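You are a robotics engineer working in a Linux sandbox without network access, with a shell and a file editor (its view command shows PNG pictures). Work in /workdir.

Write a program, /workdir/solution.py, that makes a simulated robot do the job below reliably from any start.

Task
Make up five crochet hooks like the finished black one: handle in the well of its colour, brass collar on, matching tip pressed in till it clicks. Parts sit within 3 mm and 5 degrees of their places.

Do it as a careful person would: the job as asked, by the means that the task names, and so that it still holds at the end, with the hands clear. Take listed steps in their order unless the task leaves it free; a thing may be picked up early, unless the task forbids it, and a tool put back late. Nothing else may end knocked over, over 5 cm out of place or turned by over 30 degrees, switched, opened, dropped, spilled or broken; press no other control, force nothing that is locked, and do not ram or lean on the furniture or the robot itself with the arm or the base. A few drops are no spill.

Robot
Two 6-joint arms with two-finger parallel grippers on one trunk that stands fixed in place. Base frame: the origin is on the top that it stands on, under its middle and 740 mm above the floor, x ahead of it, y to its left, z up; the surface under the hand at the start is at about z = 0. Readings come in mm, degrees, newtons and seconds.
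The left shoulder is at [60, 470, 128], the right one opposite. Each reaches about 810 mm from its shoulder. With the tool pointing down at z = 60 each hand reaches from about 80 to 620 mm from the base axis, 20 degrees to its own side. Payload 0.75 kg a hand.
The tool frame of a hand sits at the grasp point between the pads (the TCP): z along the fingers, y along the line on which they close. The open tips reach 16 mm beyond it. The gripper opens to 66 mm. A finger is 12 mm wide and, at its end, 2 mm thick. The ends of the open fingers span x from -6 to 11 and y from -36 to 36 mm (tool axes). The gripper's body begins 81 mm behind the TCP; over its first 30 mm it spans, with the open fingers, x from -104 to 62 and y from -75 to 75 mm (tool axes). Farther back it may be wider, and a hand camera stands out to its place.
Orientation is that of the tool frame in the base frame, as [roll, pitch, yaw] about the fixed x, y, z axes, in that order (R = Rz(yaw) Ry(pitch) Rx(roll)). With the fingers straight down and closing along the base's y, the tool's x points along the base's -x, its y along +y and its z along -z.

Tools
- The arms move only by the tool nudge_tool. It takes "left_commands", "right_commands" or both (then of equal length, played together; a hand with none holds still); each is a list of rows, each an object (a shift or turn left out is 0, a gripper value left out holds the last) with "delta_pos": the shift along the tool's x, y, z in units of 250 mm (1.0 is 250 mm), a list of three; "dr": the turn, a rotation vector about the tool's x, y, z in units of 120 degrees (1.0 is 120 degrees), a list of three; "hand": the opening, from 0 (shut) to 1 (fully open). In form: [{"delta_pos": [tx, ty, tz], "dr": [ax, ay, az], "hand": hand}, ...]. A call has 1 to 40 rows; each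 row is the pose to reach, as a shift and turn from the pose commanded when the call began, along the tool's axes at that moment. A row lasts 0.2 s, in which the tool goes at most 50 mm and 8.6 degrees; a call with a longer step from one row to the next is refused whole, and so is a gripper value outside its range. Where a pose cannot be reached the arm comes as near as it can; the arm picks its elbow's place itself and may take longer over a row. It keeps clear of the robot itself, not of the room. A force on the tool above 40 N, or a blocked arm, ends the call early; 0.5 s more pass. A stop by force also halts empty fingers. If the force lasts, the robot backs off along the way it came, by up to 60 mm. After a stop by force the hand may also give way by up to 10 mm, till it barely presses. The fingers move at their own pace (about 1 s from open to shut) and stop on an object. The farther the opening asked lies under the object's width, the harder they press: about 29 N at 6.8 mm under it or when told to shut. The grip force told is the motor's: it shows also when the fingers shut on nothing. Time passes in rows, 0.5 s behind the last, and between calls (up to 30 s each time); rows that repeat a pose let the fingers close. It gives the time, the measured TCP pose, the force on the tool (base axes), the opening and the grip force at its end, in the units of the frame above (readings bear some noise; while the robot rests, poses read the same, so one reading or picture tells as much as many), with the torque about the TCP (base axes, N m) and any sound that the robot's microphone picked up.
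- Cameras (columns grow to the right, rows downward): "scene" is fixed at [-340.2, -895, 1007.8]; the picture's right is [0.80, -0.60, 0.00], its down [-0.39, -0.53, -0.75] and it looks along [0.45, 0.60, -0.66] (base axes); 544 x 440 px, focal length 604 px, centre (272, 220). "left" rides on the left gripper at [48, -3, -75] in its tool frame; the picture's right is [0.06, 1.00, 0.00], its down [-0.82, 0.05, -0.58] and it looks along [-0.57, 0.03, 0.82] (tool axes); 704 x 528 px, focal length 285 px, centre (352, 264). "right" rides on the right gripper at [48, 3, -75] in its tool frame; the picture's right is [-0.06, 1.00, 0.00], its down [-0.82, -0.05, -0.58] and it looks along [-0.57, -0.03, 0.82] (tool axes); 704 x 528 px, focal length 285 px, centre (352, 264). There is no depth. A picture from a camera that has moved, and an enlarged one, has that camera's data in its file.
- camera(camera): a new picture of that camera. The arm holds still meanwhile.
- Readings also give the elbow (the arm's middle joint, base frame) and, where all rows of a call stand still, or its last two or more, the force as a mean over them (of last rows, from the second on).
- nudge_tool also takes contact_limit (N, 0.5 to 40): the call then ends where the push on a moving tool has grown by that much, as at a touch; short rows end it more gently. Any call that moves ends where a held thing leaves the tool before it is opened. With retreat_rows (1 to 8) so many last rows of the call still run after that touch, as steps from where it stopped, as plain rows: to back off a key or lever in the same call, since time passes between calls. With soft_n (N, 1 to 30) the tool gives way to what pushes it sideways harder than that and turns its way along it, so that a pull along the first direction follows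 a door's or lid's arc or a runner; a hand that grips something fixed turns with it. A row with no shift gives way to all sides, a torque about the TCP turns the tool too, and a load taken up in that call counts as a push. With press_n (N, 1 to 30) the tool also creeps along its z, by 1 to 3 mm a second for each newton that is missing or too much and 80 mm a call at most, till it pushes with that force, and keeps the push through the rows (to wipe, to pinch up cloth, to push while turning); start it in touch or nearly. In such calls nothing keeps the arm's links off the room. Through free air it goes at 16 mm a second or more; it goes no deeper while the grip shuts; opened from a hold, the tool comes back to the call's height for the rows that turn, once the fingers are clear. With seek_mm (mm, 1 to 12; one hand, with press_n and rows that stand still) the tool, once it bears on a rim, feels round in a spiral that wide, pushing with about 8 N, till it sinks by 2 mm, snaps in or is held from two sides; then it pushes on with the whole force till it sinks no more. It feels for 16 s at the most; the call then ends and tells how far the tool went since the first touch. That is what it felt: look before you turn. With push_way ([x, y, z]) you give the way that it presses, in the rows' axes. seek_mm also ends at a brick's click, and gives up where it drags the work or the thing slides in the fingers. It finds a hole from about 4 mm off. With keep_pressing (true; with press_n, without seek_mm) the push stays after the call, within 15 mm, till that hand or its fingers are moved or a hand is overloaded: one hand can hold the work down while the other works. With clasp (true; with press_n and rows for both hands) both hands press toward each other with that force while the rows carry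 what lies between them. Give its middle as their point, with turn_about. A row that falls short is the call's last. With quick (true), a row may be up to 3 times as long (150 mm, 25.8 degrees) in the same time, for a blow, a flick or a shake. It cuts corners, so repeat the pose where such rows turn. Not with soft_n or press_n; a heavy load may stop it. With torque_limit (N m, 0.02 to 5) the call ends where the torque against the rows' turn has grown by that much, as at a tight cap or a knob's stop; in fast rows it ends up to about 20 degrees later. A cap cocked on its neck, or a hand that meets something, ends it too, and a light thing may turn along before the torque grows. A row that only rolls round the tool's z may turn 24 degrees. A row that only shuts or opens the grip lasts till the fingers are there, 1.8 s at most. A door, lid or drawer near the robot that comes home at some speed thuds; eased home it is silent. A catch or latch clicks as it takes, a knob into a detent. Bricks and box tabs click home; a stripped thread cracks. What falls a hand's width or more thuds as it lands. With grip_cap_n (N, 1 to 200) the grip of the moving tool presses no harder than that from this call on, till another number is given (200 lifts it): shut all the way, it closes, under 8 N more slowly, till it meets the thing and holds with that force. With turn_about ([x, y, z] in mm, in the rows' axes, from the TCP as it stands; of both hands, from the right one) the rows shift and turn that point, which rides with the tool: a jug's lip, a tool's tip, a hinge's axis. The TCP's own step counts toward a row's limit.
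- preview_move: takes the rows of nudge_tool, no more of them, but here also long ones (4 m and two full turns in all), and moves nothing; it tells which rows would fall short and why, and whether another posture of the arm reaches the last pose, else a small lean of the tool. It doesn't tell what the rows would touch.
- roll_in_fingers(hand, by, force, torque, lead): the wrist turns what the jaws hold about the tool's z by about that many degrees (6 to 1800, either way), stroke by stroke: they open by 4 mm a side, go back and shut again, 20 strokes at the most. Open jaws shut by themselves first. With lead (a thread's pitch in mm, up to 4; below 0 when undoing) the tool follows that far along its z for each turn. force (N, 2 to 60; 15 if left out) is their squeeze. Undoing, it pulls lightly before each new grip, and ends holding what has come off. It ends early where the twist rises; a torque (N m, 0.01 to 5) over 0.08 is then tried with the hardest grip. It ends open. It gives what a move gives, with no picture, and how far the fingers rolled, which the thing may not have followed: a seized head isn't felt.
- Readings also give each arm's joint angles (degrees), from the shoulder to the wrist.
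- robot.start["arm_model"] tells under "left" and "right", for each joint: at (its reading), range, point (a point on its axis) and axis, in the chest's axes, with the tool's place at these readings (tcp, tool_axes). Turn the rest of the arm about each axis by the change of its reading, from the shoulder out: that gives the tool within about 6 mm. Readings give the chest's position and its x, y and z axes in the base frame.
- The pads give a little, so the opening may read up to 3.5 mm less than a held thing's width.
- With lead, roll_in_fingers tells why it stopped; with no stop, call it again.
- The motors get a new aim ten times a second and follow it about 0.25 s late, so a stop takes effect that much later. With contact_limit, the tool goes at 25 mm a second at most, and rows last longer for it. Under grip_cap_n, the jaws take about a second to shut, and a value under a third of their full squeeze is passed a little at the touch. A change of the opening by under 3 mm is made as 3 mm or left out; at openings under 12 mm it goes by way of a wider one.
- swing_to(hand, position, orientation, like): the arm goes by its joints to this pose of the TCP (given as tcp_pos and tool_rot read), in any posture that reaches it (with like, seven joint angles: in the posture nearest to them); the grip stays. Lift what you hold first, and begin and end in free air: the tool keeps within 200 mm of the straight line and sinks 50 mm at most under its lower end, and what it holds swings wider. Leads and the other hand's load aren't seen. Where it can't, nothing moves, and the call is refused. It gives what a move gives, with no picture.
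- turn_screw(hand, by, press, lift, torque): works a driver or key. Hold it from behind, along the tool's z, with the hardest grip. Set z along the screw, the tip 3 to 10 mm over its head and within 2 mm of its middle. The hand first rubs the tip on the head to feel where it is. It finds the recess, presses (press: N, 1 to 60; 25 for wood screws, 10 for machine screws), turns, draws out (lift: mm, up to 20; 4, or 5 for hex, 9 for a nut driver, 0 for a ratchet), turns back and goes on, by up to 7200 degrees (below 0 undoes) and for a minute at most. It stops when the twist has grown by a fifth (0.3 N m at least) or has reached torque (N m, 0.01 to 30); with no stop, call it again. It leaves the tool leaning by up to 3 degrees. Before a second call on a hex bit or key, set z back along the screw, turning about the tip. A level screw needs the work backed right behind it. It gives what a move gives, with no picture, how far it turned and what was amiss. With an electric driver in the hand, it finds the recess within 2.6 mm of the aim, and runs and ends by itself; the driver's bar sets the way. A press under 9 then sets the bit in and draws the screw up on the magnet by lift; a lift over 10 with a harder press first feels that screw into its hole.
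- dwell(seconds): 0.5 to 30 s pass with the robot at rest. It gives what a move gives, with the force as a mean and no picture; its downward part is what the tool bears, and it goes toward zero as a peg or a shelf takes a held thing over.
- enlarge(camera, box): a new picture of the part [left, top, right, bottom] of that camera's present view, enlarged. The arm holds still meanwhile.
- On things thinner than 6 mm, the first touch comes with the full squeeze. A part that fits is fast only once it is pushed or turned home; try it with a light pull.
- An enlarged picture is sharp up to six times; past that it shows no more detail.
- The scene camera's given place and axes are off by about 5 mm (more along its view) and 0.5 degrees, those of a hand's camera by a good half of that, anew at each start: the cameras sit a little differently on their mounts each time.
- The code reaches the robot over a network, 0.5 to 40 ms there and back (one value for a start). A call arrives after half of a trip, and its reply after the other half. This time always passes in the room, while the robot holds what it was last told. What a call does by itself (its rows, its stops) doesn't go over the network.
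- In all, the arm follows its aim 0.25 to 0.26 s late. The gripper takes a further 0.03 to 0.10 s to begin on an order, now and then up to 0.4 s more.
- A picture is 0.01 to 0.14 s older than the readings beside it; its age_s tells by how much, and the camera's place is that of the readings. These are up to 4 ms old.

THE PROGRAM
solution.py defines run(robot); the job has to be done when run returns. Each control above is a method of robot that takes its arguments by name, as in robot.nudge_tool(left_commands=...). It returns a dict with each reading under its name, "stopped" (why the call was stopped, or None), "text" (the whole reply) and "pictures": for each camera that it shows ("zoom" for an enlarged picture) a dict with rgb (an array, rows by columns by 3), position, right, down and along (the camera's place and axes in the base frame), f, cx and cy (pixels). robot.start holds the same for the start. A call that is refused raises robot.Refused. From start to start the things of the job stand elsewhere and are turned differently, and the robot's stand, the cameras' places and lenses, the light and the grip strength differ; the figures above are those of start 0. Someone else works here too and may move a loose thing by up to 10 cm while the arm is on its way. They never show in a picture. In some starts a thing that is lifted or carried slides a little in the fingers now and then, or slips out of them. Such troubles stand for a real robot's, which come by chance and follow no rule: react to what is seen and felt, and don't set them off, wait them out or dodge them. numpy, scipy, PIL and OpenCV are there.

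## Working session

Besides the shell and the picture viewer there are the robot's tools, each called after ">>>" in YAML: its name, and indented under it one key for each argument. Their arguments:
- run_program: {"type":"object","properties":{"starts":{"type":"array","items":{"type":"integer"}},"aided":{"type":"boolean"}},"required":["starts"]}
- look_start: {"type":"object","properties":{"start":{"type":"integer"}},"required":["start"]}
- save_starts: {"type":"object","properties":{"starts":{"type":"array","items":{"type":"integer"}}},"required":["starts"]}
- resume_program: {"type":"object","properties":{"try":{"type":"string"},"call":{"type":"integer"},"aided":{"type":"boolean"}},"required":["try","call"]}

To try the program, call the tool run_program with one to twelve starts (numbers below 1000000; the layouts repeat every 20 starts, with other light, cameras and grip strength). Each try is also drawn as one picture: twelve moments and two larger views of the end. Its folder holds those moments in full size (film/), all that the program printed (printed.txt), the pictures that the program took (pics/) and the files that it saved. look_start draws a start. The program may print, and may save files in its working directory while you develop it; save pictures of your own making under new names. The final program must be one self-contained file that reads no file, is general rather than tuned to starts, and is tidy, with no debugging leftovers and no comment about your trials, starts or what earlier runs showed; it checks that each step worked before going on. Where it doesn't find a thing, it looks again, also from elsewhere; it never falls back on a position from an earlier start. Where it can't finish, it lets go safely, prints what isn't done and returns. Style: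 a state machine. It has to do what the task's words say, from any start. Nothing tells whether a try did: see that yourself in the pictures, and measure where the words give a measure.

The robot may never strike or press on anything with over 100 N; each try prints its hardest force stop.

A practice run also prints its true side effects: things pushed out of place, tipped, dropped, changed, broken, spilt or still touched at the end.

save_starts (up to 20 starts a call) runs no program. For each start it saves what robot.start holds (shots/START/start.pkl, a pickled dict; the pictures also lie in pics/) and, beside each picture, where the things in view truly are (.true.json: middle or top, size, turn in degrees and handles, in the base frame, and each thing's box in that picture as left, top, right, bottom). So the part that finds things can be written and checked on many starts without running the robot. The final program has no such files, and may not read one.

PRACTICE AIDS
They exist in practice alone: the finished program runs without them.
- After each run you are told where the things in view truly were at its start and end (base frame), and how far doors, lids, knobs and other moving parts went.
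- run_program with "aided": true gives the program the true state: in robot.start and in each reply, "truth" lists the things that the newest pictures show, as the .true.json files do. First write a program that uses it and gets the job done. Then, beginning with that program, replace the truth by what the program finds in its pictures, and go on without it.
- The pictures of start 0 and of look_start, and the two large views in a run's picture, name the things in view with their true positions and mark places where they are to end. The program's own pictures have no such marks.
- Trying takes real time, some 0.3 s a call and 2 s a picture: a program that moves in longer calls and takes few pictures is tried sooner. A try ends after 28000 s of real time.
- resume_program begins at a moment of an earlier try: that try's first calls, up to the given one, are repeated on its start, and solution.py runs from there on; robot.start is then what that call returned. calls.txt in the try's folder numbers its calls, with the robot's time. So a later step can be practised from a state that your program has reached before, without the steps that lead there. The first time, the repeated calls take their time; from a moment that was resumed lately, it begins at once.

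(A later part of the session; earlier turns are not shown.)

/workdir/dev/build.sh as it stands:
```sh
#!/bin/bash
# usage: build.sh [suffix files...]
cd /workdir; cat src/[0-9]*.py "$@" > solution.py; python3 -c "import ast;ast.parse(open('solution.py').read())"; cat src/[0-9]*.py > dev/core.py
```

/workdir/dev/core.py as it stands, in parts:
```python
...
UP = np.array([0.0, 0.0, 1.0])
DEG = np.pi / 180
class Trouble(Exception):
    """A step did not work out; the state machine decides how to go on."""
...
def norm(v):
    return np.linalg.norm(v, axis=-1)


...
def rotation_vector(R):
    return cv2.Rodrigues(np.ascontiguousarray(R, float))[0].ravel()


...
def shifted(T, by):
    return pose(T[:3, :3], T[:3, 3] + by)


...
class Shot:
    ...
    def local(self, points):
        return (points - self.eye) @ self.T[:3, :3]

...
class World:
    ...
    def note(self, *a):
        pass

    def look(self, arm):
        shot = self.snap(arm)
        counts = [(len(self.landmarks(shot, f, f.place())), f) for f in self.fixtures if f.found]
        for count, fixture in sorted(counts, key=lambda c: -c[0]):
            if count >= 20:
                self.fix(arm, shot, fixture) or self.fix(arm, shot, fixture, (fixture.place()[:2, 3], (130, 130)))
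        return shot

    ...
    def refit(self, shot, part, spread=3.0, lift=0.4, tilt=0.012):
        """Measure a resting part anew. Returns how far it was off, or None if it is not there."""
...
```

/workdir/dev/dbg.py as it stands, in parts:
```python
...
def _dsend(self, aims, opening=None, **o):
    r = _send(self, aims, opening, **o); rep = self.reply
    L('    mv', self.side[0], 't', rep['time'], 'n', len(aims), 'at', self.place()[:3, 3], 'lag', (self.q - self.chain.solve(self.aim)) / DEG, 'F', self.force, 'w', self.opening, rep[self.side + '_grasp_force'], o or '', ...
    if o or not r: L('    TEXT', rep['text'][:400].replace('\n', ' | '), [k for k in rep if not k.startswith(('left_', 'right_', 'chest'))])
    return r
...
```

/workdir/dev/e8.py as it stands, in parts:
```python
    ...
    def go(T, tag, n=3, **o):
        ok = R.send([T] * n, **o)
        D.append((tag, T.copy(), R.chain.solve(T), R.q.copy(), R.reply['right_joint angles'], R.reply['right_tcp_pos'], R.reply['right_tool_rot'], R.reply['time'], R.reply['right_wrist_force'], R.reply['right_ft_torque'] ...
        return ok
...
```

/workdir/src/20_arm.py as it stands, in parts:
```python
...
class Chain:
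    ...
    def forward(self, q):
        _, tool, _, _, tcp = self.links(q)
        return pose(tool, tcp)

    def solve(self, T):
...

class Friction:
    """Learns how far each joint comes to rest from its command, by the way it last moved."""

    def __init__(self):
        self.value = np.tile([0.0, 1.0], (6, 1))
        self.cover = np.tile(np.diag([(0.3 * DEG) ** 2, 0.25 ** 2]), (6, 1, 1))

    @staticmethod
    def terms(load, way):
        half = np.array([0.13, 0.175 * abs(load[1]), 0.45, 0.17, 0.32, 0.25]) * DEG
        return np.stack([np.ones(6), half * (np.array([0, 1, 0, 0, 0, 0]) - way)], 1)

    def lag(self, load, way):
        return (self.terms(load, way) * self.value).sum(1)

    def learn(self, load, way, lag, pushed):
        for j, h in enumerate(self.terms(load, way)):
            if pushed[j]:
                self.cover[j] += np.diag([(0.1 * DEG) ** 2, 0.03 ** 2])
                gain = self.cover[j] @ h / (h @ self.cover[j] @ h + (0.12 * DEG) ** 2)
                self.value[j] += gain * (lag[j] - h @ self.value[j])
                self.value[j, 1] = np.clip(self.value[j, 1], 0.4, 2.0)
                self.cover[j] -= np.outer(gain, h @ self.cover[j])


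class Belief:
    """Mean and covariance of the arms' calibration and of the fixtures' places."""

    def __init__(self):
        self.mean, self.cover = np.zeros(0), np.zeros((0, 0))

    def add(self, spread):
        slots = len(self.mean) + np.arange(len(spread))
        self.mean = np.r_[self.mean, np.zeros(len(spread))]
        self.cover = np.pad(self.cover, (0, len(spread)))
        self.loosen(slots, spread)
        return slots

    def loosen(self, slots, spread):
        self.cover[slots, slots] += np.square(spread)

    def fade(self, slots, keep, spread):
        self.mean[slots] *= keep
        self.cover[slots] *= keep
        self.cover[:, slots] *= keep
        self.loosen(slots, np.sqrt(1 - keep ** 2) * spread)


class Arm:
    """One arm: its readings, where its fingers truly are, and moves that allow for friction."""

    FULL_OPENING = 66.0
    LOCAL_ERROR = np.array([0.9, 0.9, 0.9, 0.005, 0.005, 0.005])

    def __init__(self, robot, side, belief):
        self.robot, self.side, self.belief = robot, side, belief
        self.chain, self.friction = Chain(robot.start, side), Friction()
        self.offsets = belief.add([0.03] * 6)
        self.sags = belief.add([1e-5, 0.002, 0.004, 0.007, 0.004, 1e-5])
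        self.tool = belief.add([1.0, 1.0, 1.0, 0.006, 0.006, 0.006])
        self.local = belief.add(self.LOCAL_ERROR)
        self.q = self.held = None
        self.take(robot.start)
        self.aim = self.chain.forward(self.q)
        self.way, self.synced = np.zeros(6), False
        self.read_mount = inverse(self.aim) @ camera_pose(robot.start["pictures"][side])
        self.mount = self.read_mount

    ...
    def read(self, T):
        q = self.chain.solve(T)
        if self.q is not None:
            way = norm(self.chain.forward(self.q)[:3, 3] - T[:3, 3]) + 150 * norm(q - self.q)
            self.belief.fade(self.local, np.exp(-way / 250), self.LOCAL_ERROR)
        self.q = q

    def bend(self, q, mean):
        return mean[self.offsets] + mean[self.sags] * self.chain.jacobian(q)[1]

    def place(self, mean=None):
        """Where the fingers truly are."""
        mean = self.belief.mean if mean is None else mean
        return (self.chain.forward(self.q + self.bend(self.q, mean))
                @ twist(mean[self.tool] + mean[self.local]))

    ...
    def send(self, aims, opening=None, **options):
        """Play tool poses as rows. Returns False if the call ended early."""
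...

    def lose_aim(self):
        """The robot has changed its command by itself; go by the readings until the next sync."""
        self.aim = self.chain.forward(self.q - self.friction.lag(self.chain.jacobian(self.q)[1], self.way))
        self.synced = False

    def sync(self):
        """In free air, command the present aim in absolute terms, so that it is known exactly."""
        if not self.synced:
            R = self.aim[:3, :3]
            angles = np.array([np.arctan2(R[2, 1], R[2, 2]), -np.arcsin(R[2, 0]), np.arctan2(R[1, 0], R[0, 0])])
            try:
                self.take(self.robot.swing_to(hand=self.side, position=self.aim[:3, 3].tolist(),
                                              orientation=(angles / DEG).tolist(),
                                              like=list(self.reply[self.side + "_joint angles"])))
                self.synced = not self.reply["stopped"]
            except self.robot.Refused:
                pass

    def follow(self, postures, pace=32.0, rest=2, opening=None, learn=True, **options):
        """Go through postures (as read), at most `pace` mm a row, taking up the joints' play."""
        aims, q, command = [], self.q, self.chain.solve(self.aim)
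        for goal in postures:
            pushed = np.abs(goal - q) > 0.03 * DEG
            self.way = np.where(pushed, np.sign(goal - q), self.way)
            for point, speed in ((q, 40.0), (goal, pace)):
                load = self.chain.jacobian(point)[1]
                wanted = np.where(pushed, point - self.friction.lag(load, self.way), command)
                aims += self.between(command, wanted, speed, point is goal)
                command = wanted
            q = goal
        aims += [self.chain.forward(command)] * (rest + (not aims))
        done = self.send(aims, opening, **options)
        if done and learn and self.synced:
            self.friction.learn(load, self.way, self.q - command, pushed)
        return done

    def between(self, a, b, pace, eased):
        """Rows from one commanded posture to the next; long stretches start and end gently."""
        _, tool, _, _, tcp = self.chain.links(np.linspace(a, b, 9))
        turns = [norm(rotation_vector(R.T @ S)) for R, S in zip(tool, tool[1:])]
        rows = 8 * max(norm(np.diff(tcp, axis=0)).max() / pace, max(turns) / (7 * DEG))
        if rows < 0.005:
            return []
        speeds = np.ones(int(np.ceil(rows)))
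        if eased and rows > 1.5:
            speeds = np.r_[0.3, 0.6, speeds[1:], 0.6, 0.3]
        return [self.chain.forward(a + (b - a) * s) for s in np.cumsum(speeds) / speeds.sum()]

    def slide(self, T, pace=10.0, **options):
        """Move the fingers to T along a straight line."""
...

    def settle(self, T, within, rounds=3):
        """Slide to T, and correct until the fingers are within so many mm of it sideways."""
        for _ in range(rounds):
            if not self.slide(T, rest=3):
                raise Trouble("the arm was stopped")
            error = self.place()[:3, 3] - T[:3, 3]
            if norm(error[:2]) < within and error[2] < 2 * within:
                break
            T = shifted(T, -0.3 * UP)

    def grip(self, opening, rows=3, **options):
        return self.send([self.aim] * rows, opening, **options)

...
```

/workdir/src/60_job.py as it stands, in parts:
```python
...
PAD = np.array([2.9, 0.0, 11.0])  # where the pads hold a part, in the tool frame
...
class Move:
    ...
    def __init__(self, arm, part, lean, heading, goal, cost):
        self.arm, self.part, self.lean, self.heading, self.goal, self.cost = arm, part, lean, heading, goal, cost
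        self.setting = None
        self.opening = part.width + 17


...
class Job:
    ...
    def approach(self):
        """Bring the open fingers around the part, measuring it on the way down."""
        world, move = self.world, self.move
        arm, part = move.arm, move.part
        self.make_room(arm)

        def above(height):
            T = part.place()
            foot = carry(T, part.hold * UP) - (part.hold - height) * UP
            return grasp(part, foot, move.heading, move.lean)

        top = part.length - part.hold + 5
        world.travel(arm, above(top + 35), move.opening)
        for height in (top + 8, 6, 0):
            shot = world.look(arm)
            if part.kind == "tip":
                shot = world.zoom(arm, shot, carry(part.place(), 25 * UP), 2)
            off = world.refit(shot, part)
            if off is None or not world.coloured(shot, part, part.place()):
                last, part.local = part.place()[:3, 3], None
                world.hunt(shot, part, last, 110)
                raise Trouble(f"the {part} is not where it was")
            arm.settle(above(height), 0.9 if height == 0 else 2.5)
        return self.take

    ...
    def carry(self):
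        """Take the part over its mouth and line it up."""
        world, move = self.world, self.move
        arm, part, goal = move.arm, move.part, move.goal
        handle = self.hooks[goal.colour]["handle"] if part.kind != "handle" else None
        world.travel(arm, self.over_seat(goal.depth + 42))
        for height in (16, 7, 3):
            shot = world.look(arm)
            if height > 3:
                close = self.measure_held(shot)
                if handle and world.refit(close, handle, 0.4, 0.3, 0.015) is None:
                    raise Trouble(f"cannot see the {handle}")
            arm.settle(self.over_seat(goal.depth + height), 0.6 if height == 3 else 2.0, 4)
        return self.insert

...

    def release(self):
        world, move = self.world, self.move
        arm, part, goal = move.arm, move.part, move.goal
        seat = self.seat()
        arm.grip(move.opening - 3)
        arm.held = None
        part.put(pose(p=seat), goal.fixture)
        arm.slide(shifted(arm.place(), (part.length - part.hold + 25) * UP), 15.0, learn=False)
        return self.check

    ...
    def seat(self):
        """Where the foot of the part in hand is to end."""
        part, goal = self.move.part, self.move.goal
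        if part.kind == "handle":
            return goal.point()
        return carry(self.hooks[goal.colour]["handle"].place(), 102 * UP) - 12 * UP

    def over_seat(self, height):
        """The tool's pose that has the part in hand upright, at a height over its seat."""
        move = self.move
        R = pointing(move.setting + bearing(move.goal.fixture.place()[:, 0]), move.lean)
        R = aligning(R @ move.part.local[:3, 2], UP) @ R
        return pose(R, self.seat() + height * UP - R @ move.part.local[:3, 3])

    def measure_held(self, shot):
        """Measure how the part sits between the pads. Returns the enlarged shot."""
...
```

```bash
cd /workdir; python3 - <<'E'
import re
p='src/20_arm.py'; s=open(p).read()
old=s[s.index('class Friction:'):s.index('class Belief:')]
new='''class Friction:
    """Learns how far each joint comes to rest from its command, by the way it last moved."""

    def __init__(self):
        self.value = np.c_[np.array([0, -0.33, 0.26, 0, 0.13, 0]) * DEG, np.ones(6)]
        self.cover = np.tile(np.diag([(0.2 * DEG) ** 2, 0.15 ** 2]), (6, 1, 1))

    @staticmethod
    def terms(load, way):
        half = np.array([0.11, 0.14 * abs(load[1]), 0.31, 0.08, 0.16, 0.12]) * DEG
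        return np.stack([np.ones(6), half * (np.array([0, 1.7, 0, 0, 0, 0]) - way)], 1)

    def lag(self, load, way):
        return (self.terms(load, way) * self.value).sum(1)

    def learn(self, load, way, lag, pushed):
        for j, h in enumerate(self.terms(load, way)):
            if pushed[j]:
                self.cover[j] += np.diag([(0.08 * DEG) ** 2, 0.02 ** 2])
                gain = self.cover[j] @ h / (h @ self.cover[j] @ h + (0.13 * DEG) ** 2)
                self.value[j] += gain * (lag[j] - h @ self.value[j])
                self.value[j, 1] = np.clip(self.value[j, 1], 0.5, 1.8)
                self.cover[j] -= np.outer(gain, h @ self.cover[j])


'''
s=s.replace(old,new)
s=s.replace('''    LOCAL_ERROR = np.array([0.9, 0.9, 0.9, 0.005, 0.005, 0.005])
''','''    LOCAL_ERROR = np.array([0.9, 0.9, 0.9, 0.005, 0.005, 0.005])
    STIFFNESS = np.array([100, 280, 227, 78, 40, 10]) * 1000.0  # of the joints, N mm per radian
    SCATTER = np.array([0.1, 0.1, 0.15, 0.14, 0.16, 0.2]) * DEG  # of a joint that sticks and slips
    TOLERANCE = np.array([0.5, 0.5, 1.3, 0.8 * DEG, 0.8 * DEG, 2.5 * DEG])
''')
s=s.replace('''        self.way, self.synced = np.zeros(6), False
''','''        self.way, self.tension, self.synced = np.zeros(6), np.zeros(6), False
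''')
old=s[s.index('    def lose_aim(self):'):s.index('    def sync(self):')]
s=s.replace(old,'''    def lose_aim(self):
        """After a stop the robot commands the measured pose; the next sync makes that exact."""
        self.aim, self.tension, self.synced = self.chain.forward(self.q), np.zeros(6), False

''')
old=s[s.index('    def follow(self'):s.index('    def between(self')]
s=s.replace(old,'''    def follow(self, postures, pace=32.0, rest=2, opening=None, learn=True, tension=0.0):
        """Go through postures (as read), at most `pace` mm a row, taking up the joints' play.

        `tension` is how far the last command lies beyond the last posture, to press on something.
        """
        aims, q, command = [], self.q, self.chain.solve(self.aim)
        for goal in postures:
            pushed = np.abs(goal - q) > 0.03 * DEG
            self.way = np.where(pushed, np.sign(goal - q), self.way)
            for point, speed, extra in ((q, 40.0, self.tension), (goal, pace, tension)):
                load = self.chain.jacobian(point)[1]
                wanted = np.where(pushed, point - self.friction.lag(load, self.way), command - self.tension) + extra
                aims += self.between(command, wanted, speed, point is goal)
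                command, self.tension = wanted, extra + np.zeros(6)
            q = goal
        aims += [self.chain.forward(command)] * (rest + (not aims))
        done = self.send(aims, opening)
        if done and learn:
            self.friction.learn(load, self.way, self.q - command, pushed)
        return done

''')
old=s[s.index('    def settle(self'):s.index('    def grip(self')]
s=s.replace(old,'''    def levers(self, point):
        """The twist per joint of a point that is given in the tool frame."""
        jacobian = self.chain.jacobian(self.q + self.bend(self.q, self.belief.mean))[0]
        jacobian[:3] += np.cross(jacobian[3:].T, self.place()[:3, :3] @ point).T
        return jacobian

    def firmness(self):
        """Newtons per mm with which the hand presses down on what stops it."""
        return self.STIFFNESS[1] / self.levers(np.zeros(3))[2, 1] ** 2

    def inch(self, T, point, push=0.0, learn=True):
        """One fine move that brings a point of the tool toward its place in T, pressing down by `push` N.

        Every joint that moves adds its scatter, the more if it turns back, so few are used.
        """
        here, levers = self.place(), self.levers(point)
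        error = np.r_[carry(T, point) - carry(here, point), rotation_vector(T[:3, :3] @ here[:3, :3].T)]
        A, b = levers / self.TOLERANCE[:, None], error / self.TOLERANCE
        sizes = norm(A.T)

        def option(used):
            B = A * used
            change = np.linalg.solve(B.T @ B + np.diag((0.05 * sizes) ** 2), B.T @ b)
            scatter = self.SCATTER * np.where(change * self.way > 0, 1, [1.2, 3, 1.5, 1.2, 1.2, 1])
            risk = sizes * np.hypot(scatter * used, 0.05 * change)
            return norm(A @ change - b) ** 2 + risk @ risk, change

        options = [option(np.array(used)) for used in itertools.product((0, 1), repeat=6)]
        if push:
            options = [(cost, change) for cost, change in options if change[1] > 0.04 * DEG] or options
        change = min(options[1:], key=lambda o: o[0])[1]
        return self.follow([self.q + change], 6.0, 2, learn=learn and not push,
                           tension=-push * levers[2] / self.STIFFNESS)

    def settle(self, T, point, within, rounds=4):
        """Come down to T, and correct until a point of the tool is within so many mm sideways."""
        for _ in range(rounds):
            error = carry(self.place(), point) - carry(T, point)
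            if norm(error[:2]) < within and -4 < error[2] < within + 0.8:
                return True
            if not (self.slide(shifted(T, UP)) if norm(error) > 14 else self.inch(T, point)):
                raise Trouble("the arm was stopped")
        return False

    def relax(self):
        """Take all force out of the joints, so that the hand stays put when it lets go."""
        self.way, self.tension = np.zeros(6), np.zeros(6)
        command = self.q - self.friction.lag(self.chain.jacobian(self.q)[1], self.way)
        self.send(self.between(self.chain.solve(self.aim), command, 20.0, False) + [self.chain.forward(command)])

''')
open(p,'w').write(s)

p='src/60_job.py'; s=open(p).read()
s=s.replace("arm.settle(above(height), 0.9 if height == 0 else 2.5)","arm.settle(above(height), PAD, 1.0 if height == 0 else 2.5)")
old=s[s.index("        for height in (16, 7, 3):"):s.index("    def release(self):")]
s=s.replace(old,'''        for height in (16, 6):
            close = self.measure_held(world.look(arm))
            if handle and world.refit(close, handle, 0.4, 0.3, 0.015) is None:
                raise Trouble(f"cannot see the {handle}")
            arm.settle(self.over_seat(goal.depth + height), part.local[:3, 3], 1.5)
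        return self.insert

    def insert(self):
        """Line the part up just over its mouth and lower it in; press lightly where it sticks."""
        world, move = self.world, self.move
        arm, part, goal = move.arm, move.part, move.goal
        foot = part.local[:3, 3]
        world.look(arm)
        arm.settle(self.over_seat(goal.depth + 2), foot, 0.6, 7)
        stride = np.clip(14 / arm.firmness(), 3.0, 7.0)
        rest = 3.0 if part.kind == "tip" else 0.6
        push, bias = 0.0, np.zeros(3)
        for _ in range(24):
            off = part.place()[:3, 3] - self.seat()
            self.world.note('left', off, push)
            if off[2] < rest + 0.9 or push > 13:
                break
            if off[2] < goal.depth - 4 and not bias.any():
                bias = off * [1, 1, 0]
            step = min(off[2] - rest, 2.0 if push else stride)
            if not arm.inch(shifted(self.over_seat(off[2] - step), bias), foot, push, learn=False):
                break
            gain = off[2] - (part.place()[2, 3] - self.seat()[2])
            push = push + 3 if gain < 0.3 * step else max(push - 3, 0)
        if part.place()[2, 3] - self.seat()[2] < (goal.depth - 4 if part.kind == "tip" else 4):
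            return self.press if part.kind == "tip" else self.release
        move.tries += 1
        if move.tries > 4:
            raise Trouble(f"the {part} does not go in")
        arm.relax()
        arm.slide(shifted(arm.place(), (goal.depth + 12 - off[2]) * UP), learn=False)
        return self.carry

    def press(self):
        """Push the tip straight down, harder and harder, until it clicks."""
        arm, part = self.move.arm, self.move.part
        for push in range(6, 40, 4):
            done = arm.inch(shifted(arm.place(), -UP), part.local[:3, 3], push)
            self.world.note('pressed', push, part.place()[:3, 3] - self.seat(), arm.reply["text"][-150:].replace("\\n", "|"))
            if "click" in arm.reply["text"]:
                return self.release
            if not done:
                break
        print(f"no click from the {part}")
        return self.release

''')
s=s.replace('''        arm.grip(move.opening - 3)
''','''        arm.relax()
        arm.grip(move.opening - 3)
''')
s=s.replace("self.setting = None\n","self.setting, self.tries = None, 0\n")
open(p,'w').write(s)

p='dev/dbg.py'; s=open(p).read()
s=s.replace("rep['stopped'] or '', rep.get('sound', ''))","rep['stopped'] or '', [l for l in rep['text'].split('\\n') if 'sound' in l or 'click' in l or 'thud' in l] or '')")
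open(p,'w').write(s)
E
dev/build.sh dev/dbg.py; python3 - <<'E'
import pickle
L=pickle.load(open('/workdir/dev/lay.pkl','rb')); print(type(L)); x=L[2]; print(type(x)); print(str(x)[:1500])
E
sed -n 1,40p dev/t1.py
```

```text
<class 'dict'>
<class 'list'>
[{'name': 'hook stand', 'centre': [255.0, -142.0, 20.0], 'size': [300.0, 80.0, 39.0], 'yaw': 149.0, 'tilt': 0, 'foot_top_z': [0.0, 39.0]}, {'name': 'hook handle', 'centre': [375.0, 227.0, 57.0], 'size': [18.0, 18.0, 102.0], 'yaw': -84.0, 'tilt': 0, 'foot_top_z': [6.0, 108.0], 'box': [0, 56, 31, 89]}, {'name': 'brass collar', 'centre': [269.0, -318.0, 25.0], 'size': [18.0, 18.0, 12.0], 'yaw': -99.0, 'tilt': 0, 'foot_top_z': [19.0, 31.0]}, {'name': 'hook handle', 'centre': [282.0, 247.0, 57.0], 'size': [18.0, 18.0, 102.0], 'yaw': -84.0, 'tilt': 0, 'foot_top_z': [6.0, 108.0]}, {'name': 'brass collar', 'centre': [261.0, -366.0, 25.0], 'size': [18.0, 18.0, 12.0], 'yaw': -99.0, 'tilt': 0, 'foot_top_z': [19.0, 31.0]}, {'name': 'hook handle', 'centre': [295.0, 128.0, 57.0], 'size': [18.0, 18.0, 102.0], 'yaw': -84.0, 'tilt': 0, 'foot_top_z': [6.0, 108.0]}, {'name': 'brass collar', 'centre': [253.0, -413.0, 25.0], 'size': [18.0, 18.0, 12.0], 'yaw': -99.0, 'tilt': 0, 'foot_top_z': [19.0, 31.0]}, {'name': 'hook handle', 'centre': [381.0, 168.0, 57.0], 'size': [18.0, 18.0, 102.0], 'yaw': -84.0, 'tilt': 0, 'foot_top_z': [6.0, 108.0]}, {'name': 'brass collar', 'centre': [246.0, -460.0, 25.0], 'size': [18.0, 18.0, 12.0], 'yaw': -99.0, 'tilt': 0, 'foot_top_z': [19.0, 31.0]}, {'name': 'hook handle', 'centre': [289.0, 188.0, 57.0], 'size': [18.0, 18.0, 102.0], 'yaw': -84.0, 'tilt': 0, 'foot_top_z': [6.0, 108.0]}, {'name': 'brass collar', 'centre': [238.0, -508.0, 25.0], 'size': [18.0, 18.0, 12.
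import sys,pickle,time; sys.path.insert(0,'/workdir/dev')
from core import *
np.set_printoptions(suppress=True,precision=2,linewidth=200)
class Fake:
    def __init__(s,start): s.start=start; s.pic=None
    def camera(s,camera): return {'pictures':{camera:s.pic}}
def draw(shot,items,z=2):
    im=cv2.resize(np.clip(shot.rgb[:,:,::-1],0,255).astype('uint8'),None,fx=z,fy=z,interpolation=cv2.INTER_CUBIC)
    for u,col in items:
        for p in u: cv2.circle(im,tuple(((p+0.5)*z*8-4).astype(int).tolist()),8,col,-1,cv2.LINE_AA,3)
    return im
for s in (1,2,9):
    d=pickle.load(open(f'/workdir/runs/006_start{s}/data.pkl','rb')); r=Fake(d['start']); w=World(r)
    log=[]
    w.note=lambda *a: log.append(a)
    for arm in w.arms:
        arm.mount,sh=calibrate_mount(r.start['pictures'][arm.side],arm.read_mount,66); print('mount',(arm.mount-arm.read_mount)[:3,3],sh)
    for i,e in enumerate(d['D'][:20]):
        arm=w.arms[e['side']=='right']; r.pic=e['pic']; t=time.time(); log.clear()
        shot=w.look(arm)
        for f,c,h in((w.stand,(300,-130),(150,250)),(w.rack,(300,150),(150,200)),(w.tray,(300,-450),(150,200))):
            if not f.found and (f is w.stand and i>=13 or f is w.rack and i<8 or f is w.tray and i>=8): w.fix(arm,shot,f,(np.array(c),h))
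        if any(a[0]=='fix' and (a[4]<.7 or a[5]>8) for a in log): print(s,i,round(time.time()-t,1),[(a[2][:4],int(a[3]),round(float(a[4]),2),round(a[5])) for a in log if a[0]=='fix'])
    for a in w.arms: print(w.belief.mean[a.offsets]/DEG,w.belief.mean[a.sags]/DEG,w.belief.mean[a.tool]*[1,1,1,57,57,57])
    for f in w.fixtures: print(f.name,w.belief.mean[f.slots]*[1,1,1/DEG],np.sqrt(np.diag(w.belief.cover)[f.slots]))
    print([t for t in d['start']['truth'] if t['name']=='hook stand'])
```

>>> run_program:
  starts: [0,1,2,3]

```text
start 0: the program ran to its end; ended at 709 s after 502 calls; force stops 2, the hardest at 42 N; side effects: hook tip blue is still touched; picture: runs/017_start0/film.png
truly, at the start (base frame, mm): hook stand middle [258.0, -5.0, 20.0], turned -11.0 degrees; hook handle middle [363.0, 209.0, 57.0], turned -99.0 degrees; brass collar middle [261.0, -327.0, 25.0], turned -82.0 degrees; hook handle middle [279.0, 254.0, 57.0], turned -99.0 degrees; brass collar middle [268.0, -374.0, 25.0], turned -82.0 degrees; hook handle middle [260.0, 135.0, 57.0], turned -99.0 degrees; brass collar middle [274.0, -422.0, 25.0], turned -82.0 degrees; hook handle middle [353.0, 150.0, 57.0], turned -99.0 degrees; brass collar middle [281.0, -469.0, 25.0], turned -82.0 degrees; hook handle middle [269.0, 194.0, 57.0], turned -99.0 degrees; brass collar middle [288.0, -517.0, 25.0], turned -82.0 degrees; hook tip middle [339.0, -413.0, 46.0], turned -82.0 degrees; hook tip middle [398.0, -440.0, 46.0], turned -82.0 degrees; hook tip middle [349.0, -482.0, 46.0], turned -82.0 degrees; hook tip middle [329.0, -343.0, 46.0], turned -82.0 degrees; hook tip middle [388.0, -370.0, 46.0], turned -82.0 degrees
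truly, at the end (base frame, mm): hook stand middle [258.0, -5.0, 20.0], turned -11.0 degrees; hook handle middle [142.0, 31.0, 62.0], turned -171.0 degrees; brass collar middle [189.0, 21.0, 107.0], turned -34.0 degrees; hook handle middle [189.0, 21.0, 62.0], turned -142.0 degrees; brass collar middle [142.0, 30.0, 107.0], turned -49.0 degrees; hook handle middle [237.0, 12.0, 62.0], turned -112.0 degrees; brass collar middle [237.0, 12.0, 107.0], turned -19.0 degrees; hook handle middle [334.0, -513.0, 174.0], turned -137.0 degrees; brass collar middle [330.0, -7.0, 107.0], turned -50.0 degrees; hook handle middle [331.0, -7.0, 62.0], turned -95.0 degrees; brass collar middle [334.0, -514.0, 219.0], turned -35.0 degrees; hook tip middle [338.0, -413.0, 46.0], turned -82.0 degrees; hook tip middle [397.0, -439.0, 46.0], turned -82.0 degrees; hook tip middle [348.0, -482.0, 46.0], turned -82.0 degrees; hook tip middle [333.0, -515.0, 253.0], turned -36.0 degrees; hook tip middle [331.0, -7.0, 140.0], turned -17.0 degrees
approach: the brass collar is not where it was
no click from the purple tip
insert: the arm was stopped
not done: the tip of the red hook
not done: the tip of the yellow hook
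not done: the tip of the green hook
not done: the tip of the blue hook

start 1: the program ran to its end; ended at 971 s after 697 calls; force stops 3, the hardest at 40 N; side effects: none; picture: runs/017_start1/film.png
truly, at the start (base frame, mm): hook stand middle [309.0, -131.0, 20.0], turned 23.0 degrees; hook handle middle [329.0, 197.0, 57.0], turned -98.0 degrees; brass collar middle [213.0, -324.0, 25.0], turned -85.0 degrees; hook handle middle [244.0, 239.0, 57.0], turned -98.0 degrees; brass collar middle [217.0, -371.0, 25.0], turned -85.0 degrees; hook handle middle [228.0, 120.0, 57.0], turned -98.0 degrees; brass collar middle [221.0, -419.0, 25.0], turned -85.0 degrees; hook handle middle [321.0, 137.0, 57.0], turned -98.0 degrees; brass collar middle [225.0, -467.0, 25.0], turned -85.0 degrees; hook handle middle [236.0, 179.0, 57.0], turned -98.0 degrees; brass collar middle [228.0, -515.0, 25.0], turned -85.0 degrees; hook tip middle [285.0, -414.0, 46.0], turned -85.0 degrees; hook tip middle [343.0, -445.0, 46.0], turned -85.0 degrees; hook tip middle [291.0, -484.0, 46.0], turned -85.0 degrees; hook tip middle [280.0, -344.0, 46.0], turned -85.0 degrees; hook tip middle [337.0, -375.0, 46.0], turned -85.0 degrees
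truly, at the end (base frame, mm): hook stand middle [309.0, -131.0, 20.0], turned 23.0 degrees; hook handle middle [193.0, -167.0, 62.0], turned -92.0 degrees; brass collar middle [193.0, -168.0, 107.0], turned 0.0 degrees; hook handle middle [238.0, -148.0, 62.0], turned -93.0 degrees; brass collar middle [326.0, -111.0, 107.0], turned -9.0 degrees; hook handle middle [282.0, -130.0, 62.0], turned -86.0 degrees; brass collar middle [238.0, -148.0, 107.0], turned -12.0 degrees; hook handle middle [326.0, -111.0, 62.0], turned -102.0 degrees; brass collar middle [370.0, -92.0, 107.0], turned -12.0 degrees; hook handle middle [370.0, -92.0, 62.0], turned -123.0 degrees; brass collar middle [282.0, -130.0, 107.0], turned 33.0 degrees; hook tip middle [193.0, -167.0, 140.0], turned 21.0 degrees; hook tip middle [314.0, -241.0, 6.0], turned -149.0 degrees; hook tip middle [282.0, -130.0, 140.0], turned 20.0 degrees; hook tip middle [326.0, -111.0, 140.0], turned 19.0 degrees; hook tip middle [371.0, -90.0, 147.0], turned 25.0 degrees
approach: the yellow handle is not where it was
no click from the purple tip
no click from the blue tip
no click from the green tip
no click from the yellow tip
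no click from the red tip

start 2: the program ran to its end; ended at 696 s after 472 calls; force stops 0; side effects: none; picture: runs/017_start2/film.png
truly, at the start (base frame, mm): hook stand middle [255.0, -142.0, 20.0], turned 149.0 degrees; hook handle middle [375.0, 227.0, 57.0], turned -84.0 degrees; brass collar middle [269.0, -318.0, 25.0], turned -99.0 degrees; hook handle middle [282.0, 247.0, 57.0], turned -84.0 degrees; brass collar middle [261.0, -366.0, 25.0], turned -99.0 degrees; hook handle middle [295.0, 128.0, 57.0], turned -84.0 degrees; brass collar middle [253.0, -413.0, 25.0], turned -99.0 degrees; hook handle middle [381.0, 168.0, 57.0], turned -84.0 degrees; brass collar middle [246.0, -460.0, 25.0], turned -99.0 degrees; hook handle middle [289.0, 188.0, 57.0], turned -84.0 degrees; brass collar middle [238.0, -508.0, 25.0], turned -99.0 degrees; hook tip middle [317.0, -423.0, 46.0], turned -99.0 degrees; hook tip middle [366.0, -467.0, 46.0], turned -99.0 degrees; hook tip middle [306.0, -492.0, 46.0], turned -99.0 degrees; hook tip middle [329.0, -354.0, 46.0], turned -99.0 degrees; hook tip middle [377.0, -398.0, 46.0], turned -99.0 degrees
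truly, at the end (base frame, mm): hook stand middle [255.0, -142.0, 20.0], turned 149.0 degrees; hook handle middle [351.0, -215.0, 62.0], turned -89.0 degrees; brass collar middle [187.0, -115.0, 107.0], turned -130.0 degrees; hook handle middle [310.0, -190.0, 62.0], turned -72.0 degrees; brass collar middle [310.0, -190.0, 107.0], turned -72.0 degrees; hook handle middle [268.0, -165.0, 62.0], turned -65.0 degrees; brass collar middle [253.0, -413.0, 25.0], turned -99.0 degrees; hook handle middle [228.0, -140.0, 62.0], turned -166.0 degrees; brass collar middle [269.0, -165.0, 107.0], turned -42.0 degrees; hook handle middle [187.0, -115.0, 62.0], turned 168.0 degrees; brass collar middle [228.0, -140.0, 107.0], turned -27.0 degrees; hook tip middle [317.0, -423.0, 46.0], turned -99.0 degrees; hook tip middle [366.0, -467.0, 46.0], turned -99.0 degrees; hook tip middle [306.0, -492.0, 46.0], turned -99.0 degrees; hook tip middle [329.0, -354.0, 46.0], turned -99.0 degrees; hook tip middle [377.0, -398.0, 46.0], turned -99.0 degrees
release: out of reach
choose: no arm can take a collar to its place
choose: no arm can take a collar to its place
choose: no arm can take a collar to its place
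not done: the collar of the red hook
not done: the tip of the red hook
not done: the tip of the yellow hook
not done: the tip of the green hook
not done: the tip of the blue hook
not done: the tip of the purple hook

start 3: the program ran to its end; ended at 219 s after 136 calls; force stops 0; side effects: hook handle yellow is still touched; picture: runs/017_start3/film.png
truly, at the start (base frame, mm): hook stand middle [245.0, -170.0, 20.0], turned -161.0 degrees; hook handle middle [384.0, 216.0, 57.0], turned -84.0 degrees; brass collar middle [263.0, -335.0, 25.0], turned -92.0 degrees; hook handle middle [291.0, 235.0, 57.0], turned -84.0 degrees; brass collar middle [261.0, -383.0, 25.0], turned -92.0 degrees; hook handle middle [304.0, 116.0, 57.0], turned -84.0 degrees; brass collar middle [260.0, -431.0, 25.0], turned -92.0 degrees; hook handle middle [390.0, 156.0, 57.0], turned -84.0 degrees; brass collar middle [258.0, -479.0, 25.0], turned -92.0 degrees; hook handle middle [297.0, 176.0, 57.0], turned -84.0 degrees; brass collar middle [256.0, -527.0, 25.0], turned -92.0 degrees; hook tip middle [325.0, -433.0, 46.0], turned -92.0 degrees; hook tip middle [378.0, -470.0, 46.0], turned -92.0 degrees; hook tip middle [322.0, -503.0, 46.0], turned -92.0 degrees; hook tip middle [327.0, -363.0, 46.0], turned -92.0 degrees; hook tip middle [381.0, -400.0, 46.0], turned -92.0 degrees
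truly, at the end (base frame, mm): hook stand middle [245.0, -169.0, 20.0], turned -161.0 degrees; hook handle middle [362.0, -141.0, 62.0], turned -153.0 degrees; brass collar middle [263.0, -335.0, 25.0], turned -92.0 degrees; hook handle middle [318.0, 514.0, 236.0], turned -74.0 degrees; brass collar middle [261.0, -383.0, 25.0], turned -92.0 degrees; hook handle middle [271.0, -173.0, 62.0], turned -58.0 degrees; brass collar middle [260.0, -431.0, 25.0], turned -92.0 degrees; hook handle middle [226.0, -188.0, 62.0], turned -81.0 degrees; brass collar middle [258.0, -479.0, 25.0], turned -92.0 degrees; hook handle middle [297.0, 176.0, 57.0], turned -83.0 degrees; brass collar middle [256.0, -527.0, 25.0], turned -92.0 degrees; hook tip middle [325.0, -433.0, 46.0], turned -92.0 degrees; hook tip middle [378.0, -470.0, 46.0], turned -92.0 degrees; hook tip middle [322.0, -503.0, 46.0], turned -92.0 degrees; hook tip middle [327.0, -363.0, 46.0], turned -92.0 degrees; hook tip middle [381.0, -400.0, 46.0], turned -92.0 degrees
carry: out of reach
not done: the collar of the red hook
not done: the tip of the red hook
not done: the handle of the yellow hook
not done: the collar of the yellow hook
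not done: the tip of the yellow hook
not done: the collar of the green hook
not done: the tip of the green hook
not done: the collar of the blue hook
not done: the tip of the blue hook
not done: the handle of the purple hook
not done: the collar of the purple hook
not done: the tip of the purple hook
```

```bash
cd /workdir; f=runs/017_start1/log.txt; n=$(grep -n "STATE insert ('right', 'purple tip')" $f | head -1 | cut -d: -f1); sed -n "$((n-8)),$((n+52))p" $f | grep -v " fix " | cut -c1-230
```

```text
    mv r t 684.5 n 4 at [373.42 -87.6  165.6 ] lag [-0.03  0.18  0.94 -0.09 -0.24 -0.  ] F [-10.8 -12.8  -4.8] w 8.5 33.1   
    mv r t 685.9 n 4 at [373.63 -87.29 165.6 ] lag [ 0.    0.22  0.93 -0.15 -0.19  0.46] F [-11.6 -13.5  -5.3] w 8.5 32.9   
   fit v087.jpg purple tip share 0.89 19 bias -0.03 [ 0.01 -0.04  0.26] [-0.01 -0.28  0.  ]
   held purple tip [ 4.25 -0.1  10.97] [-0.09 -0.   -1.  ]
   fit v087.jpg purple handle share 1.0 18 bias -0.02 [-0.19 -0.12  0.  ] [0.04 0.2  0.  ]
    mv r t 688.2 n 8 at [377.11 -84.56 160.54] lag [-0.03  0.19  0.65  0.25 -0.09 -0.19] F [-7.5 -9.2 -0.5] w 8.5 33.2   
    mv r t 689.5 n 4 at [375.74 -87.49 155.5 ] lag [-0.02  0.4   0.58 -0.01 -0.05  0.07] F [-10.9 -14.3  -4.6] w 8.5 33.2   
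   STATE insert ('right', 'purple tip')
    mv r t 690.9 n 4 at [377.79 -85.59 155.44] lag [-0.03  0.21  0.52 -0.04 -0.1  -0.37] F [-2.1 -2.7  0.9] w 8.5 33.1   
    mv r t 692.2 n 4 at [375.71 -85.9  153.25] lag [-0.02  0.22  0.49 -0.02 -0.32  0.02] F [-6.4 -5.4 -0.5] w 8.5 32.6   
   left [ 0.29  0.45 15.02] 0.0
    mv r t 693.8 n 5 at [375.01 -86.42 149.07] lag [-0.02  0.04  0.39  0.05  0.09  0.02] F [-7.6 -8.1  0. ] w 8.5 33.1   
   left [-0.79 -0.46 10.9 ] 0
    mv r t 695.3 n 5 at [376.61 -84.17 148.98] lag [-0.02 -0.3  -0.63  0.11  0.16  0.21] F [ 9.2  9.9 20.8] w 8.5 33.0   
   left [ 1.34  2.4  10.72] 3
    mv r t 696.8 n 5 at [375.05 -86.6  148.71] lag [-0.06 -0.28 -0.75  0.12 -0.25  0.23] F [ 6.4  8.8 17. ] w 8.5 33.2   
   left [-0.48 -0.42 10.5 ] 6
    mv r t 698.1 n 4 at [373.95 -87.39 147.62] lag [ 0.02 -0.85 -0.25  0.02 -0.31 -0.06] F [-1.4 -0.7 12.7] w 8.5 33.2   
   left [-1.56 -1.21  9.41] 3
    mv r t 699.6 n 4 at [374.95 -86.78 146.33] lag [ 0.01  0.   -0.19 -0.08  0.37  0.15] F [-3.8 -4.5  5.2] w 8.5 33.3   
   left [-0.47 -0.64  8.12] 0
    mv r t 701.0 n 4 at [376.63 -84.55 145.51] lag [-0.03  0.23 -0.58  0.06  0.12 -0.3 ] F [ 7.4  9.4 14.2] w 8.5 32.9   
   left [1.44 2.13 7.24] 3
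    mv r t 702.3 n 4 at [376.73 -84.43 144.93] lag [ 0.04 -0.33 -0.58 -0.1  -0.24  0.2 ] F [ 4.8  7.5 15.9] w 8.5 33.2   
   left [1.69 2.25 6.65] 6
    mv r t 703.6 n 4 at [376.33 -84.65 144.81] lag [-0.   -0.55 -0.83  0.06 -0.14 -0.48] F [ 5.7  6.2 18.4] w 8.5 32.9   
   left [1.13 2.04 6.54] 9
    mv r t 704.9 n 4 at [375.84 -85.04 144.6 ] lag [ 0.05 -0.92 -0.93 -0.02 -0.15  0.06] F [ 9.2 10.1 22.5] w 8.5 33.2   
   left [0.73 1.53 6.34] 12
    mv r t 706.2 n 4 at [376.05 -84.94 144.22] lag [ 0.02 -1.28 -0.91  0.03 -0.24 -0.24] F [ 9.  11.5 24.2] w 8.5 33.2   
   left [0.97 1.76 5.94] 15
   STATE press ('right', 'purple tip')
    mv r t 707.7 n 5 at [375.84 -85.04 144.2 ] lag [ 0.01 -0.43 -0.52  0.08 -0.03  0.18] F [-2.4 -2.4 10. ] w 8.5 33.1   
   pressed 6 [0.67 1.62 5.93]  turn about the tool's z of: [190.0, -150.0]|chest position: [0.1, -0.0, 128.0]|chest axes: [[1.0, 0.0, 0.0001], [0.0, 1.0, 0.0], [-0.0001, 0.0, 1.0]]
    mv r t 709.2 n 5 at [376.14 -84.84 144.12] lag [ 0.02 -0.9  -0.79  0.02 -0.23  0.13] F [ 8.8 11.4 21.8] w 8.5 33.3   
   pressed 10 [1.06 1.86 5.84] bout the tool's z of: [190.0, -150.0]|chest position: [0.1, -0.0, 128.0]|chest axes: [[1.0, 0.0, 0.0002], [0.0, 1.0, -0.0001], [-0.0002, 0.0001, 1.0]]
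    mv r t 710.8 n 5 at [376.05 -85.24 144.12] lag [-0.   -1.37 -0.97  0.03 -0.34  0.08] F [ 8.6 10.9 24.6] w 8.5 33.1   
   pressed 14 [0.97 1.46 5.84] bout the tool's z of: [190.0, -150.0]|chest position: [0.1, -0.0, 128.0]|chest axes: [[1.0, 0.0, 0.0003], [0.0, 1.0, -0.0001], [-0.0003, 0.0001, 1.0]]
    mv r t 712.3 n 5 at [375.66 -86.04 143.4 ] lag [-0.   -1.72 -1.1  -0.01 -0.35  0.11] F [ 7.5  9.3 25.8] w 8.5 32.6   
   pressed 18 [0.53 0.54 5.14] bout the tool's z of: [190.0, -150.0]|chest position: [0.1, -0.0, 128.0]|chest axes: [[1.0, 0.0, 0.0003], [0.0, 1.0, -0.0001], [-0.0003, 0.0001, 1.0]]
    mv r t 713.8 n 5 at [374.49 -87.65 140.85] lag [ 0.   -2.09 -0.94 -0.05 -0.33  0.11] F [ 7.   8.3 26.7] w 8.5 33.4   
   pressed 22 [-0.84 -1.34  2.62] bout the tool's z of: [190.0, -150.0]|chest position: [0.1, -0.0, 128.0]|chest axes: [[1.0, 0.0, 0.0003], [0.0, 1.0, -0.0001], [-0.0003, 0.0001, 1.0]]
    mv r t 715.1 n 4 at [374.4  -88.04 140.25] lag [ 0.03 -2.5  -1.1  -0.17 -0.36  0.15] F [ 0.  -0.4 25.2] w 8.5 32.8   
   pressed 26 [-0.9  -1.82  2.03] bout the tool's z of: [190.0, -150.0]|chest position: [0.1, -0.0, 128.0]|chest axes: [[1.0, 0.0, 0.0003], [0.0, 1.0, -0.0001], [-0.0003, 0.0001, 1.0]]
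    mv r t 716.6 n 5 at [374.21 -88.65 139.52] lag [-0.05 -2.81 -1.4  -0.03 -0.21  0.01] F [-1.6 -1.6 27.8] w 8.5 33.0   
   pressed 30 [-1.25 -2.5   1.31] bout the tool's z of: [190.0, -150.0]|chest position: [0.1, -0.0, 128.0]|chest axes: [[1.0, 0.0, 0.0003], [0.0, 1.0, -0.0001], [-0.0003, 0.0001, 1.0]]
    mv r t 717.9 n 4 at [374.11 -88.85 139.32] lag [-0.06 -3.32 -1.59 -0.01 -0.26  0.11] F [ 4.5  3.5 35.3] w 8.5 32.7   
   pressed 34 [-1.35 -2.7   1.11] bout the tool's z of: [190.0, -150.0]|chest position: [0.1, -0.0, 128.0]|chest axes: [[1.0, 0.0, 0.0004], [0.0, 1.0, -0.0001], [-0.0004, 0.0001, 1.0]]
    mv r t 719.1 n 4 at [374.31 -88.35 139.34] lag [ 0.  0. -0.  0.  0.  0.] F [6.2 7.5 5.9] w 8.5 33.2  stopped in row 3 (right hand): the force on the tool passed its limit at 40 N (the readings are from after the stop); the com
    TEXT time: 719.1 | left_tcp_pos: [332.3, 518.0, 270.3] | left_tool_rot: [178.5, -0.1, 177.1] | left_wrist_force: [0.4, -1.1, -0.3] | left_ft_torque: [-0.02, -0.04, 0.02] | left_grip_width: 32.5 | left_grasp_force: 0.0 | left_j
   pressed 38 [-1.1  -2.08  1.12]  row 3 (right hand): the force on the tool passed its limit at 40 N (the readings are from after the stop); the commanded pose is now the measured one
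   STATE release ('right', 'purple tip')
    mv r t 720.0 n 2 at [374.11 -88.95 139.73] lag [ 0.05  1.46  0.39 -0.08  0.09 -0.01] F [ 2.4  2.5 -5.3] w 8.5 32.6   
    mv r t 721.3 n 3 at [374.11 -88.85 140.04] lag [ 0.04  1.4   0.44 -0.05  0.01 -0.02] F [ 3.5  4.1 -3.4] w 24.4 0.0   
    mv r t 723.8 n 10 at [373.13 -89.88 225.35] lag [ 0.02 -0.96  0.83  0.03 -0.43 -0.16] F [-14.5 -15.1 -10.7] w 24.4 0.0   
   STATE check ('right', 'purple tip')
   fit v088.jpg purple tip share 0.67 30 bias 0.34 [ 0.12 -0.08  7.12] [-0.06 -0.07 -0.  ]
   check purple tip [ 0.12 -0.08  7.12]
```

View /workdir/runs/017_start1/film.png

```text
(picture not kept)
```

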